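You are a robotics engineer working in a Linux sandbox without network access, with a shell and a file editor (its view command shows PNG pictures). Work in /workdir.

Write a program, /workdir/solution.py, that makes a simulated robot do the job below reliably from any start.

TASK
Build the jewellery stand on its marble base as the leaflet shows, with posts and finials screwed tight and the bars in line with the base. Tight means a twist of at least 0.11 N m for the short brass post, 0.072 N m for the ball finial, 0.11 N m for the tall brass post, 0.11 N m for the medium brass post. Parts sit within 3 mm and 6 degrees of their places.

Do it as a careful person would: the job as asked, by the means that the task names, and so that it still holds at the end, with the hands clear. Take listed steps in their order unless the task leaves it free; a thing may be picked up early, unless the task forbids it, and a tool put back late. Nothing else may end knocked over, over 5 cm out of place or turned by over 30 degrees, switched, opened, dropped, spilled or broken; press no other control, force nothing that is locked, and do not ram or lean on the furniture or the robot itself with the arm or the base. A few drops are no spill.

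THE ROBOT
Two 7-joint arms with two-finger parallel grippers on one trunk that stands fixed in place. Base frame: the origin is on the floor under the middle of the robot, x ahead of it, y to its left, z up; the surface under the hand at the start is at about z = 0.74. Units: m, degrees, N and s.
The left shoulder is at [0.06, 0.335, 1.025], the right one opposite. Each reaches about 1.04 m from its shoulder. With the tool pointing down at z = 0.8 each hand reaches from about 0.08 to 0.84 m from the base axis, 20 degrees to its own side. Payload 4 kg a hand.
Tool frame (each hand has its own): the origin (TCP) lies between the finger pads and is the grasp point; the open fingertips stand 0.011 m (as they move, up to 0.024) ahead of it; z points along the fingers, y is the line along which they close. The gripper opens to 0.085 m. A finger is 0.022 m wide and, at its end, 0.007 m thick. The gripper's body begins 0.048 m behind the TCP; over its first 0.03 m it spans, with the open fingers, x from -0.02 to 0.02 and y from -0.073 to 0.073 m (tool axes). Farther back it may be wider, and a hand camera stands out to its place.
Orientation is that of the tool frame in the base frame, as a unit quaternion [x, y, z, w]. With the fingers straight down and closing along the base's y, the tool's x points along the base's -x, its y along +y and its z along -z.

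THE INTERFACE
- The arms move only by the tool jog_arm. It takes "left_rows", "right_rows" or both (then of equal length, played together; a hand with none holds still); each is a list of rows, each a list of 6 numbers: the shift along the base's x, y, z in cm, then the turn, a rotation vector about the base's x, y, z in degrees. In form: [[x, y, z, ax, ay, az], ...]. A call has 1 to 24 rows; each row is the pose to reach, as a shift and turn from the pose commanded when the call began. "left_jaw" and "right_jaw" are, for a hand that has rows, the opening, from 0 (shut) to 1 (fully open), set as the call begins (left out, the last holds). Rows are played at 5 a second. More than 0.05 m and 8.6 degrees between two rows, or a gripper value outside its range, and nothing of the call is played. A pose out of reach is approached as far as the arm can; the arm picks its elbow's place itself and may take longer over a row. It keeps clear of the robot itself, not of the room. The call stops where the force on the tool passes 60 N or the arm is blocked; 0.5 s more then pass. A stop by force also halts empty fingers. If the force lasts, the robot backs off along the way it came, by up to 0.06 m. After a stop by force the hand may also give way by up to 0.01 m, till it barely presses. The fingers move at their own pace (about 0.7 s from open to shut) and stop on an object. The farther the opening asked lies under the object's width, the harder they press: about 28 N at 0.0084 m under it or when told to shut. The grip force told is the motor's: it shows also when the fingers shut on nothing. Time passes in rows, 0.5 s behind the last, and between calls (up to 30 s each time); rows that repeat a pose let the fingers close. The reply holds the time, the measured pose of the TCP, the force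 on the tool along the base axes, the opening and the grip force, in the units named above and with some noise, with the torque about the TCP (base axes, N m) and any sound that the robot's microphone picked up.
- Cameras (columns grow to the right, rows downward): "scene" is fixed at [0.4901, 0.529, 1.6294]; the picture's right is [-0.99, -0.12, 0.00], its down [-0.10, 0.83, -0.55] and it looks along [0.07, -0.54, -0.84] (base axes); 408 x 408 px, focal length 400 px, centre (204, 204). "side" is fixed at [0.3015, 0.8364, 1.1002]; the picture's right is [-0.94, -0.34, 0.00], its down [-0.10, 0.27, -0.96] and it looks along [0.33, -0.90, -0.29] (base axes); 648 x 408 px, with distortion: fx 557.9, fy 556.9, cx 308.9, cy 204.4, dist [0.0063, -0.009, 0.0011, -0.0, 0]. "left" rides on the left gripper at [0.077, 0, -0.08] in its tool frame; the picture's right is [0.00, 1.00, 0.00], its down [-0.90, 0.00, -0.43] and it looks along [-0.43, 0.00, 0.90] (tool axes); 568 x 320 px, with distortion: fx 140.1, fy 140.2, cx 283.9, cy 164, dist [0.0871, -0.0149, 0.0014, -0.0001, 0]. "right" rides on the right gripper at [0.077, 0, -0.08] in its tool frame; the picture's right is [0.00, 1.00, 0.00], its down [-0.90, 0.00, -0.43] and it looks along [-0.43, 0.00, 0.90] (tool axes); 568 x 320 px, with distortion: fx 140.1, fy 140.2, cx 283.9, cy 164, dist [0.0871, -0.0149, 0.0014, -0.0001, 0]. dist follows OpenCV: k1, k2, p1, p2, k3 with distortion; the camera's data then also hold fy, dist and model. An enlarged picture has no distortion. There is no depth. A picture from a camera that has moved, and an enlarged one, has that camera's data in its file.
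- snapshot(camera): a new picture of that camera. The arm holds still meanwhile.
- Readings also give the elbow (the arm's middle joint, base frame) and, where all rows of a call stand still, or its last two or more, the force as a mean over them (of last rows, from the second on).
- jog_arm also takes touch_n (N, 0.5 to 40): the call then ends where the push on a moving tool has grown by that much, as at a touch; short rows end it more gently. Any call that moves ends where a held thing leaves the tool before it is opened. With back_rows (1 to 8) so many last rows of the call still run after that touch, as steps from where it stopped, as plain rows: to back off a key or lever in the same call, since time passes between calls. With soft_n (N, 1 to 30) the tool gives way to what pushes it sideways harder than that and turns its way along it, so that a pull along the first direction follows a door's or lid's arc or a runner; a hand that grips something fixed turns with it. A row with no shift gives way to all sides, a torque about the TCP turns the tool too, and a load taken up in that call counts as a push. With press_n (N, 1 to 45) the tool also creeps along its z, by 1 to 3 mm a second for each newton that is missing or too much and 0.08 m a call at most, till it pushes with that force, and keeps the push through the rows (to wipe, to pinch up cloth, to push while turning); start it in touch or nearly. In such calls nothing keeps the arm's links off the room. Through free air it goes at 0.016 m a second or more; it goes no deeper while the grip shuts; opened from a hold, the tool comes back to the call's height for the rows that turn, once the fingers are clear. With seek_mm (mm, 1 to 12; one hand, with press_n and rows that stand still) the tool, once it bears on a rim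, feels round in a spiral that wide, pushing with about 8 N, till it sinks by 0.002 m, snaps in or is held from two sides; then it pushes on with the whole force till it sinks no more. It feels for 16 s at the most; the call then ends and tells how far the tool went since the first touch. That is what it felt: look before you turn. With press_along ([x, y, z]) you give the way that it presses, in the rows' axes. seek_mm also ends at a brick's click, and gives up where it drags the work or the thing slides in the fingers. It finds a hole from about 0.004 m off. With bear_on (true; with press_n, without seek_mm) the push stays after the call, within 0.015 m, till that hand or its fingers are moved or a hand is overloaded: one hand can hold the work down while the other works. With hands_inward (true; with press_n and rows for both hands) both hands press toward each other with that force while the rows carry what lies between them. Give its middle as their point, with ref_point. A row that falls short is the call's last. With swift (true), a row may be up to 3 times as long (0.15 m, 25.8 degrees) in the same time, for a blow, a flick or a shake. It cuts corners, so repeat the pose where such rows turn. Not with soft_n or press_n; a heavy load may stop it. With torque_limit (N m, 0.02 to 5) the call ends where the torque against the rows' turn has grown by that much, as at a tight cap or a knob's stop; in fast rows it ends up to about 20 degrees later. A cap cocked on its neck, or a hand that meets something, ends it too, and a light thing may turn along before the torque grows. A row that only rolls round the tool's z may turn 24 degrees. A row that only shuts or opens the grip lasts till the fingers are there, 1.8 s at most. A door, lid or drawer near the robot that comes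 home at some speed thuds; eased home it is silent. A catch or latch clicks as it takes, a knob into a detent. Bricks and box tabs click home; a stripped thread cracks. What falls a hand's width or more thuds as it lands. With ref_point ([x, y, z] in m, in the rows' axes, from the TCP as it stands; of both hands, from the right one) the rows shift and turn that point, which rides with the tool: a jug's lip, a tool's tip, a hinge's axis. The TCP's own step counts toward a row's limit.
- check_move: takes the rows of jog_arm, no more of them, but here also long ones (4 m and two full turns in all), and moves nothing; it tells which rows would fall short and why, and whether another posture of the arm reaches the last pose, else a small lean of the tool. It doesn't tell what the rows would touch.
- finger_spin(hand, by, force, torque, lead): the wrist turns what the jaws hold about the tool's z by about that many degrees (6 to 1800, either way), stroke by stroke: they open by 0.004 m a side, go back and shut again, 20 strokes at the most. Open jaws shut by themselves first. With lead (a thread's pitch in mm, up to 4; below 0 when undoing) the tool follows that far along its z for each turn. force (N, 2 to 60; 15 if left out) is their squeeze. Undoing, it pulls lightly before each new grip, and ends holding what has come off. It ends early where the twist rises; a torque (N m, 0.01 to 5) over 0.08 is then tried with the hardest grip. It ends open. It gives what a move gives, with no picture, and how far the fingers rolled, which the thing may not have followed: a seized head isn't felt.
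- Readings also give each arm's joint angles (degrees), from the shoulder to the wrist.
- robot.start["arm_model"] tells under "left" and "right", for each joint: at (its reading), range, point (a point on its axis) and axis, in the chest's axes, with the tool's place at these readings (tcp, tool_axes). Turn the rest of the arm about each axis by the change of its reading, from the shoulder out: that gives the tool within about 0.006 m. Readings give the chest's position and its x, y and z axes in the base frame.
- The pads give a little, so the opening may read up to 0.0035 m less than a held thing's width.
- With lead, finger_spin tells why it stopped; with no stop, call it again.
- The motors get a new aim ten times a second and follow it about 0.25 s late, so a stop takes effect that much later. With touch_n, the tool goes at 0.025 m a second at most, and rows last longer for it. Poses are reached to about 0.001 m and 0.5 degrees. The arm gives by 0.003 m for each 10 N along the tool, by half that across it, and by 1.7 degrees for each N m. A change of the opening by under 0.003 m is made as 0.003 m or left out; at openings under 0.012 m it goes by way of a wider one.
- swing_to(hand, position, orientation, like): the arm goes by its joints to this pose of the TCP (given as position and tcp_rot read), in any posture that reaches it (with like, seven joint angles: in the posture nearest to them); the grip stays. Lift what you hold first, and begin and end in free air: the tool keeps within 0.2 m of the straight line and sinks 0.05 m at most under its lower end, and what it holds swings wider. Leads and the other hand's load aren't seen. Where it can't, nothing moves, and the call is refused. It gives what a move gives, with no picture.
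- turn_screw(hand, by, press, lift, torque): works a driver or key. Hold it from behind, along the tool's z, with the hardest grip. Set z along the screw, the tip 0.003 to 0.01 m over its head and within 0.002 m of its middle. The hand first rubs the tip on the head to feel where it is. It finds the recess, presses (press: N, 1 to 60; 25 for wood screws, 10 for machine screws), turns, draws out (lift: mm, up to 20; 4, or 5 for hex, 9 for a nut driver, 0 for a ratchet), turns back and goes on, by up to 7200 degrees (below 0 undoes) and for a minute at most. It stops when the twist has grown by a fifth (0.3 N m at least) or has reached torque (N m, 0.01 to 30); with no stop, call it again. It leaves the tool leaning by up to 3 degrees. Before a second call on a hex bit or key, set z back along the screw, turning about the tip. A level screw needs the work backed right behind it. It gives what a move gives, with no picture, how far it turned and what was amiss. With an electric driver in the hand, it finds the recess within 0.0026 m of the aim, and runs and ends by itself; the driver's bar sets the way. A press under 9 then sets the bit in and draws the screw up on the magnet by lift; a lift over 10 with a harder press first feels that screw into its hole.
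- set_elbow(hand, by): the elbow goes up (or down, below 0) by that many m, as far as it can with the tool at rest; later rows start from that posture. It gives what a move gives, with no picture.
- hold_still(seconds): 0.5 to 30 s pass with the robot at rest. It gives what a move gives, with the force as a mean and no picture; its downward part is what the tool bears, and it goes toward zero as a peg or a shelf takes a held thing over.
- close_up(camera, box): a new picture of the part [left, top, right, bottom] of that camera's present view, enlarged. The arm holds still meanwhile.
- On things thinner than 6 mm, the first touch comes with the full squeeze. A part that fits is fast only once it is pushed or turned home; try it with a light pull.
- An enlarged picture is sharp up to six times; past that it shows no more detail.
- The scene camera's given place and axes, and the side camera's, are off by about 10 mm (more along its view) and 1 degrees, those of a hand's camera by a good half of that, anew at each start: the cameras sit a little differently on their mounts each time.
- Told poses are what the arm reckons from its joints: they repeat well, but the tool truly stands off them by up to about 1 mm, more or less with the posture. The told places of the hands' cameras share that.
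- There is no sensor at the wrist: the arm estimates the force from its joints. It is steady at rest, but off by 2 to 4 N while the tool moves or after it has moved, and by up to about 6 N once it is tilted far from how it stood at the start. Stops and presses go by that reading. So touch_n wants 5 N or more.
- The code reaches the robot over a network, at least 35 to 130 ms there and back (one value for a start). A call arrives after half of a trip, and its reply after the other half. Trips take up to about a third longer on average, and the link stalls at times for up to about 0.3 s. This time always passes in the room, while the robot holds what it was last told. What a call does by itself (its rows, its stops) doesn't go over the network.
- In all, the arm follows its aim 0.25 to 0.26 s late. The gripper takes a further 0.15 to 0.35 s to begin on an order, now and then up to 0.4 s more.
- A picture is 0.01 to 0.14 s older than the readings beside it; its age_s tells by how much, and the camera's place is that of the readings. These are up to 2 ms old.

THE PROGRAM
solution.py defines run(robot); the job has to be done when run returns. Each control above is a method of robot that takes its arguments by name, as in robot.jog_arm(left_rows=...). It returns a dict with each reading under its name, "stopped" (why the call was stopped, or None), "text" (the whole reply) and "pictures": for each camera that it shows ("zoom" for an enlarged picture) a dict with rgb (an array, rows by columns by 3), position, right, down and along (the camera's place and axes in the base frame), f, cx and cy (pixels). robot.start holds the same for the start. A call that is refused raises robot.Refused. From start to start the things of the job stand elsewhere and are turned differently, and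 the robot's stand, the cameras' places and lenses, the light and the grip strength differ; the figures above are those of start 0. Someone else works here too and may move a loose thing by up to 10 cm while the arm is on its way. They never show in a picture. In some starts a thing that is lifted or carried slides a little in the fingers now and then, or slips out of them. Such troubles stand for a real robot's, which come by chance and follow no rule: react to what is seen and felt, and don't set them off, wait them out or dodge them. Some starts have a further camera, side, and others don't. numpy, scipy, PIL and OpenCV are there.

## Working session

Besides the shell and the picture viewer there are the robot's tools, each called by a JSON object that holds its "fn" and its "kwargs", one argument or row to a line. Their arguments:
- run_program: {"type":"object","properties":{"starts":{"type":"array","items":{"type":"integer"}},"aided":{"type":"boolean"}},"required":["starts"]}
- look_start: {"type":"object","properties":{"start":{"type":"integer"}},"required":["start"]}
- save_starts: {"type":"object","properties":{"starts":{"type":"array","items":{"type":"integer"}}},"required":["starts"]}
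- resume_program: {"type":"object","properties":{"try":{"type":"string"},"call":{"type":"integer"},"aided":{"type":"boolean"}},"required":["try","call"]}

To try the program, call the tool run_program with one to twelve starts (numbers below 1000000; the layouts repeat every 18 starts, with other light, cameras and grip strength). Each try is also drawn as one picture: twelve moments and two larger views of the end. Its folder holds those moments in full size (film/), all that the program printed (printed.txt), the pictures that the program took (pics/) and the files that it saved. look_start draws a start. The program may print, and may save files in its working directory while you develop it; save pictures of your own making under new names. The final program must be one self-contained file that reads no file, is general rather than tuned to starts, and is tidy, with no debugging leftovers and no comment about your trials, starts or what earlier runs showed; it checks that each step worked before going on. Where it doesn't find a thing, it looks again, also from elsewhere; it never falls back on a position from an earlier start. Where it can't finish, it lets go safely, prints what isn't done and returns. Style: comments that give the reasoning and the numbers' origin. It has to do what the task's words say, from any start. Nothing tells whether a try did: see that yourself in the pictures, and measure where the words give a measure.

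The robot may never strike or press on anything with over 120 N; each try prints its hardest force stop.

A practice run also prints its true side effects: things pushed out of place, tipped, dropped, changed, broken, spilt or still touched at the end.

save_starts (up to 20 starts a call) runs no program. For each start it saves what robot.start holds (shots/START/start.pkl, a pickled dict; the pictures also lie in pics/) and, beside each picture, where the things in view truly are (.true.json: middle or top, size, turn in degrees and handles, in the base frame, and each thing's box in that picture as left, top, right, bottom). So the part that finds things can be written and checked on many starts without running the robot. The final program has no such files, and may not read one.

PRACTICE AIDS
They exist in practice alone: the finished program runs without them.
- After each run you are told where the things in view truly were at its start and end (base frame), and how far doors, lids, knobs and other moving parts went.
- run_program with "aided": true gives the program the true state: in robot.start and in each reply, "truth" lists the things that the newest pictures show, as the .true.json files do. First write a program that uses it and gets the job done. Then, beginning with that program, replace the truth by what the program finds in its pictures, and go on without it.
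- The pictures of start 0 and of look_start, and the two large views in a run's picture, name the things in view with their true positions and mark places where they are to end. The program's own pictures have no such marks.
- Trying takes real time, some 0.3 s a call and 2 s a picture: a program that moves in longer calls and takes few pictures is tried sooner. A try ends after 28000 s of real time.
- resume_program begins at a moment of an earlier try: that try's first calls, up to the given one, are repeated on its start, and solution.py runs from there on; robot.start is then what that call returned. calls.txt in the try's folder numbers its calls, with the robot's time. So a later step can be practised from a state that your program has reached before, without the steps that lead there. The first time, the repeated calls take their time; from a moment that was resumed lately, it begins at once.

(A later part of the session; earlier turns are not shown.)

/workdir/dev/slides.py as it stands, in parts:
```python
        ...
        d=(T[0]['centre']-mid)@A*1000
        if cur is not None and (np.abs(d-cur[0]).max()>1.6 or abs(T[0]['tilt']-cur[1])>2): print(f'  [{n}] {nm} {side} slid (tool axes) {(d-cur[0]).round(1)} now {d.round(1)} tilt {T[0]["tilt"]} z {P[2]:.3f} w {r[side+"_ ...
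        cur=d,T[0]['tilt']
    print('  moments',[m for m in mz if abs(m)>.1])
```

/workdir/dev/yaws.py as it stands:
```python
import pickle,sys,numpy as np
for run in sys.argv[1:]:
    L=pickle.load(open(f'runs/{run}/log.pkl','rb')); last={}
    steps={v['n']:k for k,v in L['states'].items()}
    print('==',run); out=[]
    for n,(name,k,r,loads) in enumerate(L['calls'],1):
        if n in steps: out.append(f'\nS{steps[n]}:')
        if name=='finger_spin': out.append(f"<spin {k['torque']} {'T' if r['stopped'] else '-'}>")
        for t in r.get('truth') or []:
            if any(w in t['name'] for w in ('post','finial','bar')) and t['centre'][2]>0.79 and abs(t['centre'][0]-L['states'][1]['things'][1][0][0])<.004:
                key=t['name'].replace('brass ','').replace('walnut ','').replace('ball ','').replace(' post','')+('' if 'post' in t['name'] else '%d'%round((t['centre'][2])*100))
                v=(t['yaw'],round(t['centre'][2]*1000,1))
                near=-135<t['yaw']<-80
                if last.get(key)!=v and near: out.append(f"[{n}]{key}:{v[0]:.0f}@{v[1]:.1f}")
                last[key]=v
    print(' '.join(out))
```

View /workdir/tmp/s.png

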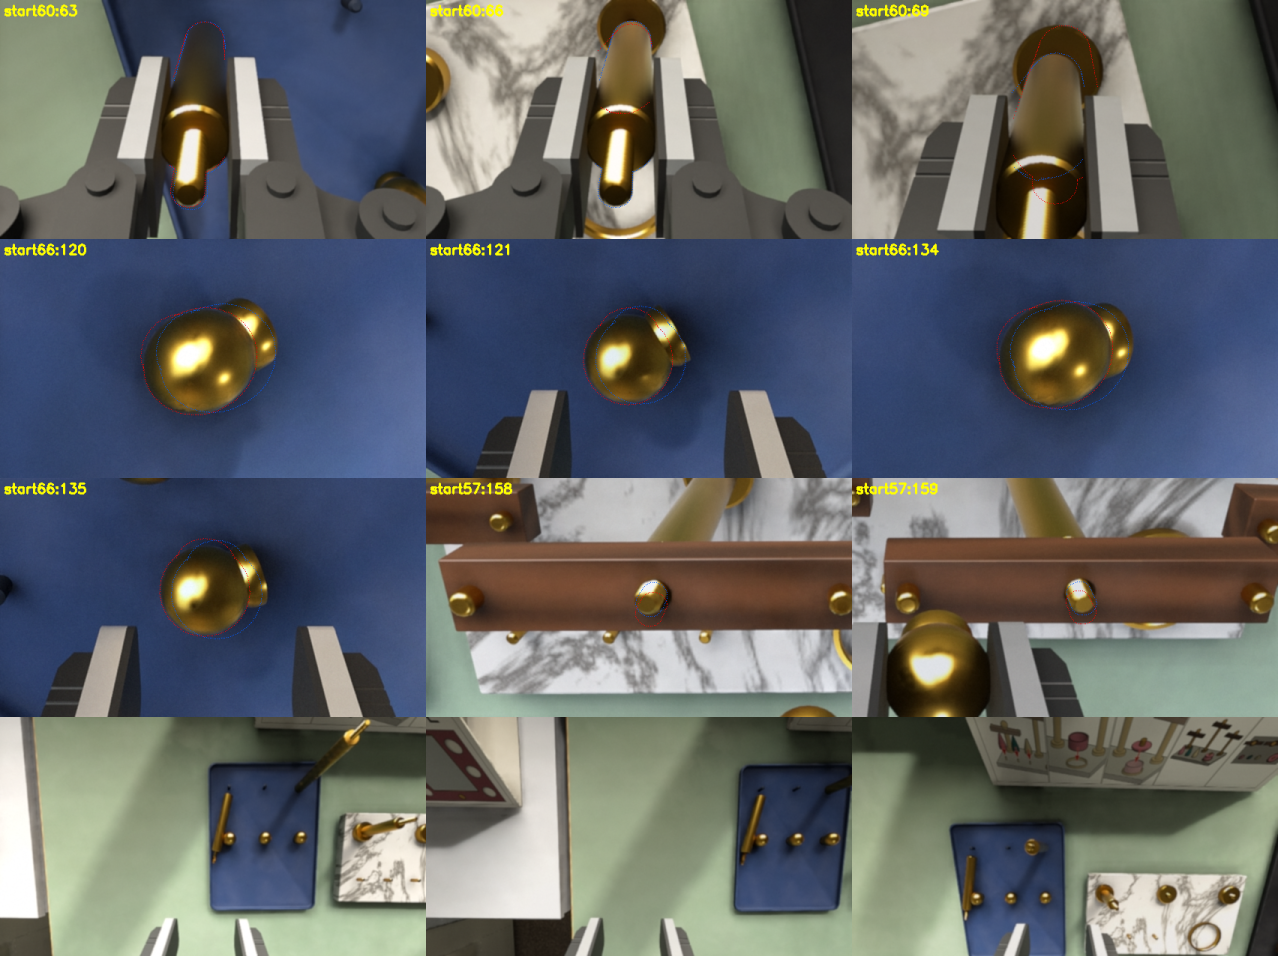

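```bash
cd /workdir && sed -i "s/if cur is not None and (np.abs(d-cur\[0\]).max()>1.6 or abs(T\[0\]\['tilt'\]-cur\[1\])>2):/tl=T[0]['tilt']-np.degrees(np.arccos(min(1,(A@ld[4])[2,2])))\n        if cur is not None and (np.abs(d-cur[0]).max()>1.7 or abs(tl-cur[1])>2.5):/; s/cur=d,T\[0\]\['tilt'\]/cur=d,tl/; s/    print('  moments'.*//" dev/slides.py && python dev/slides.py 024_start{57,59,60,61,62,63,64,65,66,68} | cut -c1-150; grep -H "holds False\|INSERTED False\|seek\|felt\|left the tool\|sound\|tight False" runs/024_start*/log.txt | cut -c10-170; /usr/bin/time -v python dev/v11.py 024_start59 2>&1 | grep -v "^\s*[A-Z].*: 0" | grep "Maximum res\|024\|User" | cut -c1-220
```

```text
== 024_start57
  [472] bar right slid (tool axes) [ 0.4 -0.5 -2.4] now [ 0.7 -0.3 -2.6] tilt 1 z 0.921 w 0.0181 stop None
  [499] finial left slid (tool axes) [-1.6  0.5  4.8] now [-1.1  0.4  5.5] tilt 0 z 0.883 w 0.0212 stop stopped in row 1 (left hand): 
== 024_start59
  [169] short post left slid (tool axes) [ 0.2 -0.3  2.2] now [0.7 0.4 1.4] tilt 1 z 0.852 w 0.0156 stop None
  [170] short post left slid (tool axes) [-0.2  0.   1.8] now [0.5 0.4 3.3] tilt 0 z 0.850 w 0.0156 stop None
  [177] short post left slid (tool axes) [-0.8  0.5 -3.7] now [-0.1  0.  -0.7] tilt 0 z 0.844 w 0.0156 stop None
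  [191] short post left slid (tool axes) [-0.  -0.4 -2.7] now [-0.  -0.1 -3.9] tilt 2 z 0.832 w 0.0156 stop None
  [942] pot right slid (tool axes) [-0.2  0.6  0.2] now [-0.2  0.3 -0.1] tilt 3 z 0.792 w 0.0477 stop stopped in row 1 (right hand):
== 024_start60
  [235] medium post left slid (tool axes) [-6.4  0.4 -4.6] now [-6.1  0.2 -4.9] tilt 9 z 0.876 w 0.0158 stop None
  [246] medium post left slid (tool axes) [-2.7  0.6 -1.4] now [-8.9  0.5 -6.1] tilt 1 z 0.876 w 0.0158 stop None
== 024_start61
== 024_start62
  [987] lid right slid (tool axes) [ 1.   0.4 -2.1] now [ 1.8  0.8 -1.7] tilt 1 z 0.830 w 0.0141 stop None
== 024_start63
  [396] bar left slid (tool axes) [-0.6  0.7  1.7] now [-0.3  0.1  1. ] tilt 0 z 0.895 w 0.0179 stop None
  [403] bar left slid (tool axes) [-0.  -0.6 -1.9] now [ 0.1 -0.4 -1.2] tilt 0 z 0.886 w 0.0179 stop None
== 024_start64
== 024_start65
  [420] bar right slid (tool axes) [ 0.4 -0.4  2.4] now [ 0.7 -0.1  2.4] tilt 5 z 0.964 w 0.0179 stop None
  [424] bar right slid (tool axes) [-0.9  0.1 -2.2] now [-0.4  0.5 -0.1] tilt 0 z 0.957 w 0.0179 stop None
  [849] pink cone right slid (tool axes) [-0.8  0.6 -3.5] now [-1.   0.6 -4. ] tilt 1 z 0.818 w 0.0256 stop None
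  [851] pink cone right slid (tool axes) [-0.3 -1.  -1.8] now [-1.3 -0.4 -5.8] tilt 2 z 0.818 w 0.0256 stop None
  [855] pink cone right slid (tool axes) [2.1 0.7 5.3] now [ 0.2  0.4 -1.1] tilt 0 z 0.804 w 0.0256 stop None
== 024_start66
  [107] collar left slid (tool axes) [ 2.  -0.3  0.3] now [ 1.9 -0.9  0.1] tilt 0 z 0.818 w 0.0317 stop None
  [139] collar left slid (tool axes) [ 2.1 -0.   0.3] now [ 2.9  0.3 -0. ] tilt 12 z 0.837 w 0.0308 stop None
  [239] medium post left slid (tool axes) [1.1 1.  3.7] now [0.7 0.  3.4] tilt 1 z 0.885 w 0.0157 stop None
  [246] medium post left slid (tool axes) [ 0.4 -0.  -2.7] now [ 1.2 -1.3  0.6] tilt 1 z 0.878 w 0.0157 stop None
  [665] finial left slid (tool axes) [ 0.3  0.7 -4.1] now [-2.  -0.6 -3.6] tilt 93 z 0.875 w 0.0212 stop None
  [694] finial left slid (tool axes) [-1.   1.9 -0.8] now [-1.2  0.3 -0.5] tilt 0 z 0.877 w 0.0209 stop None
== 024_start68
start57/log.txt:[ 306  535.3]   holds False
start57/log.txt:[ 371  684.8]     heard: thud | stopped in row 10 (left hand): the held thing left the tool ([0.5994, 0.1691, 0.8948], [-1.0, 0.1, 1.3])
start59/log.txt:[ 180  232.0]   holds False
start60/log.txt:[ 238  375.9]   holds False
start60/log.txt:[ 251  398.2]   holds False
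start60/log.txt:[ 252  399.4] INSERTED False [-3.4 -4.6 18.8]
start61/log.txt:[ 320  510.0]   holds False
start65/log.txt:[ 168  217.5]     stopped in row 2 (left hand): the held thing left the tool ([0.7037, 0.388, 0.8343], [-1.8, -1.1, -0.7])
start66/log.txt:[ 457  747.6]     stopped in row 3 (left hand): the held thing left the tool ([0.6559, 0.3964, 0.8972], [-0.3, -0.1, -0.3])
start66/log.txt:[ 655 1109.8]   holds False
start66/log.txt:[ 667 1138.6]   holds False
start66/log.txt:[ 668 1140.0] INSERTED False [ -6.3 -11.6  15.9]
start66/log.txt:[ 695 1171.6]   holds False
start66/log.txt:[ 696 1172.7] INSERTED False [-0.1  0.4 16.2]
start66/log.txt:[ 724 1210.5]   holds False
start66/log.txt:[ 725 1211.5] INSERTED False [ 0.1  1.2 15.5]
```

```bash
cd /workdir && grep -B4 -A12 "bar slipped" runs/024_start57/log.txt | cut -c1-160;  grep -B3 -A16 "post slipped" runs/024_start65/log.txt | cut -c1-160; grep -h "rolled" runs/024_start66/log.txt | cut -c1-120; python dev/yaws.py 024_start66 | grep "S5\|S6\|S7"
```

```text
[ 363  672.5]   at bar z85 [0.99 0.99] [197 195] moved [ 0.6 -0.2 -0.2] err [ 0.4 -0.3 -0.2] yaw -90.0
[ 368  678.5]   at_load bar z86 [1.] [104] moved [0.1 0.4 0.2] err [0.6 0.1 0.2] yaw -90.0
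[ 369  680.2] FETCHED bar left tilt -12 shift 0.0 yaw 270 269.93418293127405 w 0.0181
[ 371  684.8]     heard: thud | stopped in row 10 (left hand): the held thing left the tool ([0.5994, 0.1691, 0.8948], [-1.0, 0.1, 1.3])
[ 371  684.8] PRINT Trouble: the bar slipped out of the fingers.
[ 398  719.2]   e_marble brass z98 [0.78 0.88 0.86 0.91 0.91 0.83 0.   0.95 0.89 0.92 0.95 0.  ] [ 90 255 252 329 319  95   0 166 306 403 188   0] moved [-0.1  
[ 398  719.2] SURVEY [0.6231 0.0601] -0.1 [('tray', [0.656, 0.328], -1), ('tray', [0.672, -0.22], 0), ('leaflet', [0.822, 0.136], 0)]
[ 398  719.2]    finial err [ -1.4 -60.4  -0. ]
[ 404  760.1]   at bar z100 [0.96 0.92] [179 185] moved [ 0.4 -0.2 -0.7] err [ 0.3 -0.5 -0.7] yaw -90.0
[ 408  765.3]   at_load bar z101 [0.88] [96] moved [-0.4 -0.1 -1.4] err [ 0.1 -0.6 -1.4] yaw -90.0
[ 409  767.3] FETCHED bar left tilt 0 shift 0.01 yaw 270 269.93418293127405 w 0.0181
[ 413  770.9]   at short post z103 [0.88 1.  ] [140 114] moved [-0.2 -0.1 -0.8] err [ 0.  -0.  -0.3]
[ 415  773.3]   at_load bar z104 [0.99] [101] moved [ 0.1  0.2 -1.6] err [ 0.3 -0.2 -1.5] yaw -90.0
[ 417  777.4]     stopped in row 1 (left hand): TOUCH ([0.6623, 0.1565, 0.8563], [-0.6, -0.2, 1.4])
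[ 417  777.4] INSERTED True [ 0.4 -0.6 -0. ]
[ 423  784.1]   at bar z106 [0.98 0.89] [186 195] moved [ 0.5 -0.2 -0.5] err [ 0.5 -0.2 -0.5] yaw -90.0
[ 424  786.2] STEP 9 the middle bar
[ 163  209.4]   at short post z52 [0.98 0.97] [242 218] moved [ 0.1 -0.  -0.4] err [0.2 0.1 0.1]
[ 167  215.7]   at_load short post z53 [0.96] [157] moved [-0.6 -0.7 -0.3] err [-0.1 -0.3 -0.8]
[ 168  217.5]     stopped in row 2 (left hand): the held thing left the tool ([0.7037, 0.388, 0.8343], [-1.8, -1.1, -0.7])
[ 168  217.5] PRINT Trouble: the short post slipped out of the fingers.
[ 195  250.6]   e_marble brass z65 [0.94 0.94 0.98 0.86 0.9  0.89 0.   0.87 0.94 0.79 0.81 0.  ] [103 168 131 187 195 100   0  84 178 209 100   0] moved [-0.2  
[ 195  250.6] SURVEY [0.5727 0.11  ] -0.0 [('tray', [0.618, 0.394], -4), ('tray', [0.62, -0.17], 1), ('leaflet', [0.78, 0.161], 3)]
[ 195  250.6]    finial err [ -5.6 -59.9  -0. ]
[ 201  289.8]   at short post z67 [0.99 0.98] [242 217] moved [0.3 0.1 0.1] err [-0.4  0.1  0.6]
[ 205  295.8]   at_load short post z68 [0.97] [157] moved [-0.5 -0.7 -0.1] err [-0.9 -0.6 -0.6]
[ 206  297.3] FETCHED short post left tilt -6 shift 0.0 yaw 300 300 w 0.0157
[ 213  307.1]   at collar z70 [0.97 0.95] [200 200] moved [-0.1 -0.  -0.1] err [-1.  -0.  -0.1]
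[ 215  308.5]   at_load short post z71 [0.95] [131] moved [-0.4 -0.4 -0.8] err [-0.1 -0.5 -0.2]
[ 217  311.7]     stopped in row 1 (left hand): TOUCH ([0.6112, 0.2182, 0.8321], [-2.0, -1.0, 0.5])
[ 219  315.3]     stopped in row 1 (left hand): TOUCH ([0.6117, 0.2187, 0.8322], [-0.2, -0.9, -0.2])
[ 219  315.3]   holds True
[ 219  315.3] INSERTED True [ 0.3 -0.5  0.2]
[ 225  321.9]   at short post z73 [0.99 0.99] [165 140] moved [-0.5 -0.3 -0.4] err [-0.5  0.6  0.1]
[ 225  321.9]   stroke left (np.int64(310), np.int64(25))
[ 230  327.2]   at short post z75 [0.99 0.98] [160 127] moved [ 0.3 -0.1 -0.5] err [-0.2  0.6  0. ]
[ 253  397.0]     fingers rolled: 14.0 | strokes: 2 | stopped: the twist at the wrist rose to the torque asked for
[ 222  329.1]     fingers rolled: 2.0 | strokes: 2 | stopped: the twist at the wrist rose to the torque asked for
[ 285  463.2]     fingers rolled: 1.0 | strokes: 2 | stopped: the twist at the wrist rose to the torque asked for
[ 350  596.5]     fingers rolled: 0.0 | strokes: 2 | stopped: the twist at the wrist rose to the torque asked forTraceback (most recent call last):
  File "/workdir/dev/yaws.py", line 10, in <module>
    if any(w in t['name'] for w in ('post','finial','bar')) and t['centre'][2]>0.79 and abs(t['centre'][0]-L['states'][1]['things'][1][0][0])<.004:
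                                                                                                           ~~~~~~~~~~~~~~~~~~~~~~~~~~~~~~^^^
TypeError: 'NoneType' object is not subscriptable
```

```bash
cd /workdir && wc -l src/*.py dev/*.py && cat src/p0_head.py src/p1_things.py
```

```text
    47 src/p0_head.py
   132 src/p1_things.py
   404 src/p2_vision.py
   273 src/p3_motion.py
   625 src/p4_job.py
    20 dev/c1.py
    12 dev/calls.py
    87 dev/core0.py
    48 dev/d1.py
    23 dev/e1.py
    29 dev/e10.py
    32 dev/e11.py
    32 dev/e12.py
    37 dev/e2.py
    29 dev/e3.py
    39 dev/e4.py
    52 dev/e5.py
    54 dev/e6.py
    29 dev/e7.py
    45 dev/e8.py
    30 dev/e9.py
     6 dev/ed.py
    75 dev/k1.py
    15 dev/k2.py
    26 dev/lib.py
    12 dev/mk.py
    11 dev/show.py
    22 dev/slides.py
    96 dev/v1.py
    12 dev/v10.py
    24 dev/v11.py
    16 dev/v12.py
    11 dev/v13.py
    55 dev/v2.py
    16 dev/v3.py
    15 dev/v4.py
    31 dev/v5.py
    22 dev/v6.py
    21 dev/v7.py
    41 dev/v8.py
    26 dev/v9.py
    32 dev/vis0.py
    99 dev/wrap.py
    16 dev/yaws.py
  2779 total
"""Builds the jewellery stand with two arms and their hand cameras."""
from contextlib import suppress
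from functools import partial
from itertools import product

import cv2
import numpy as np
from scipy import ndimage
from scipy.spatial import ConvexHull
from scipy.spatial.transform import Rotation

MM = 0.001
UP = np.array([0.0, 0.0, 1.0])
DOWN = np.diag([-1.0, 1.0, -1.0])  # the tool's axes with the fingers straight down
TABLE = 0.74


class Trouble(Exception):
    """A step did not work; the message says what was seen or felt."""


def turned(axes, degrees):
    return Rotation.from_euler(axes, degrees, degrees=True).as_matrix()


def length(vectors):
    return np.linalg.norm(vectors, axis=-1)


def unit(vectors):
    return vectors / length(vectors)[..., None]


def azimuth(vectors):
    return np.degrees(np.arctan2(vectors[..., 1], vectors[..., 0]))


def wrapped(degrees, period=360):
    return (degrees + period / 2) % period - period / 2


def grid(centre, half, step):
    """Points over a level rectangle; rows run along x and columns along y."""
    x, y = (middle + np.arange(-reach, reach + step / 2, step) for middle, reach in zip(centre, half))
    return np.stack(np.broadcast_arrays(x[:, None], y, centre[2]), -1)


# ---------------------------------------------------------------------------------------------
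# The things. Their sizes are those of the kit, in mm; their places come from the pictures alone.
# ---------------------------------------------------------------------------------------------

def lathe(*profile, y=0):
    """The corners of a round, convex piece with these (radius, height) pairs."""
    around = turned("z", np.arange(0, 360, 11.25)[:, None])[:, :, 0]
    return np.vstack([radius * around + [0, y, height] for radius, height in profile]) * MM


def block(x, y, z):
    """The corners of a box with these (from, to) pairs."""
    return np.array(list(product(x, y, z))) * MM


def edge_points(hull):
    """Points along the creases of a convex hull, at most 4 mm apart."""
    for face, neighbours, plane in zip(hull.simplices, hull.neighbors, hull.equations):
        for corner, neighbour in enumerate(neighbours):
            if plane[:3] @ hull.equations[neighbour, :3] < 0.999:
                a, b = hull.points[np.delete(face, corner)]
                yield np.linspace(a, b, int(length(b - a) / (4 * MM)) + 2)


class Shape:
    """A form of convex pieces, with its origin in the middle of its underside and z up.

    trim: pieces of another colour than the rest.  lying: its tilts at rest on its side.
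    width: where it is gripped.  tips: the least height of the fingertips over its underside.
    waist: the least height of the pads' point of contact.  bite: that point's way from the tips.
    thread: its turns, of 1 mm each.
    """

    def __init__(self, *pieces, trim=(), lying=(), width=0, tips=2, waist=0, bite=14, thread=0):
        self.pieces, self.trim, self.lying, self.thread = pieces, trim, lying, thread
        self.width, self.tips, self.waist, self.bite = width * MM, tips * MM, waist * MM, bite * MM
        hulls = [ConvexHull(piece) for piece in (*pieces, *trim)]
        self.planes = [np.unique(hull.equations.round(6), axis=0) for hull in hulls]
        points = np.vstack([run for hull in hulls for run in edge_points(hull)])
        self.cloud = points[np.unique((points / (4 * MM)).round(), axis=0, return_index=True)[1]]
        self.corners = np.vstack([*pieces, *trim])
        self.low, self.high = self.corners.min(0), self.corners.max(0)
        self.middle, self.height = (self.low + self.high) / 2, self.high[2]

    def gap(self, points, pieces=None):
        """How far points lie outside the form, or its first few pieces; below zero inside."""
        return np.min([(points @ planes[:, :3].T + planes[:, 3]).max(-1) for planes in self.planes[:pieces]], 0)


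def post_shape(shaft):
    """A shaft with a spigot on top, for the bar and the finial."""
    return Shape(lathe((8, 0), (8, shaft - 1), (7, shaft)), lathe((3, shaft), (3, shaft + 20), (2, shaft + 21)),
                 lying=(90,), width=16, waist=shaft - 12, thread=3)


def tray_shape(x, y):
    """Only a tray's rim can be in the way; it stands 11 mm over the table."""
    return Shape(*(block((side * x, side * (x - 3)), (-y, y), (0, 11)) for side in (-1, 1)),
                 *(block((-x, x), (side * y, side * (y - 3)), (0, 11)) for side in (-1, 1)))


BALL = [(11 * np.sin(angle), 13 - 11 * np.cos(angle)) for angle in np.linspace(0.5, 3.1, 12)]
COLLAR = Shape(lathe((16, 0), (16, 8.5), (14.5, 10)), width=32)
POSTS = {"short": post_shape(60), "tall": post_shape(130), "medium": post_shape(95)}  # from left to right
BAR = Shape(block((-9, 9), (-49, 49), (0, 14)), trim=[lathe((3, 14), (3, 20), y=y) for y in (-43, 43)], width=18)
FINIAL = Shape(lathe(*BALL), lathe((8, 0), (8, 5)), lying=(76.6,), width=22, waist=13, bite=6, thread=6)
CONE = Shape(lathe((13, 0), (13, 18), (3.5, 55), (2, 56)), lying=(104.4,), width=26, tips=2.5)
POT = Shape(lathe((24, 0), (24, 26)), lying=(90,), width=48, tips=10)
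LID = Shape(lathe((23.5, 6), (23.5, 10)), lathe((19, 0), (19, 6)), trim=[lathe((7, 10), (7, 26))], width=14, tips=12)
LID_PLUG = 6 * MM
STUD = Shape(lathe((3, 0.5), (3, 16), (2, 17)))
PEG = Shape(lathe((3, 0), (3, 13), (2, 14)))
RING = Shape(lathe((28.5, 0), (28.5, 7)))
SPIGOT = 21 * MM
SPIGOT_END = Shape(lathe((3, 0), (3, 6), (2, 7)))  # what shows of a post above its bar
MARBLE = Shape(block((-70, 70), (-135, 135), (-20, 0)))
TRAYS = {"blue": tray_shape(125, 95), "dark": tray_shape(150, 95)}
# The leaflet is an A3 board that leans back by 30 degrees on a wedge.
LEAFLET = Shape(np.vstack([block((0, 150), (-210, 210), (0,)), block((150,), (-210, 210), (260,))]))

# On the marble, from its middle (x away from the robot, y to the left), from left to right.
STUDS = np.array([[39, 107.5, 0], [39, 0, 0], [39, -107.5, 0]]) * MM
PEGS = np.array([[-39, 105.4, 0], [-39, 58.1, 0], [-39, 10.8, 0]]) * MM
RING_PLACE = np.array([-39, -80.5, 0]) * MM
TRAY_FLOOR, TRAY_RAILS, MARBLE_TOP = TABLE + np.array([5, 11, 20]) * MM


class Thing:
    """A shape at a place: foot is the middle of its underside, turn holds its axes."""

    def __init__(self, name, shape, colour, foot=None, turn=np.eye(3)):
        self.name, self.shape, self.colour, self.foot, self.turn = name, shape, colour, foot, turn

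    def at(self, foot, turn):
        return Thing(self.name, self.shape, self.colour, foot, turn)

    def copy(self):
        return self.at(self.foot, self.turn)

    def is_like(self, other):
        return self.shape is other.shape and self.colour == other.colour

    def placed(self, points):
        return points @ self.turn.T + self.foot

    def gap(self, points):
        return self.shape.gap((points - self.foot) @ self.turn)

    @property
    def middle(self):
        return self.placed(self.shape.middle)

    @property
    def bottom(self):
        return self.placed(self.shape.corners)[:, 2].min()

    @property
    def top(self):
        return self.placed(self.shape.corners)[:, 2].max()

    @property
    def upright(self):
        return self.turn[2, 2] > 0.9

    @property
    def yaw(self):
        return azimuth(self.turn[:, 1]) - 90

    def hulls(self):
        return [self.placed(piece) for piece in (*self.shape.pieces, *self.shape.trim)]
```

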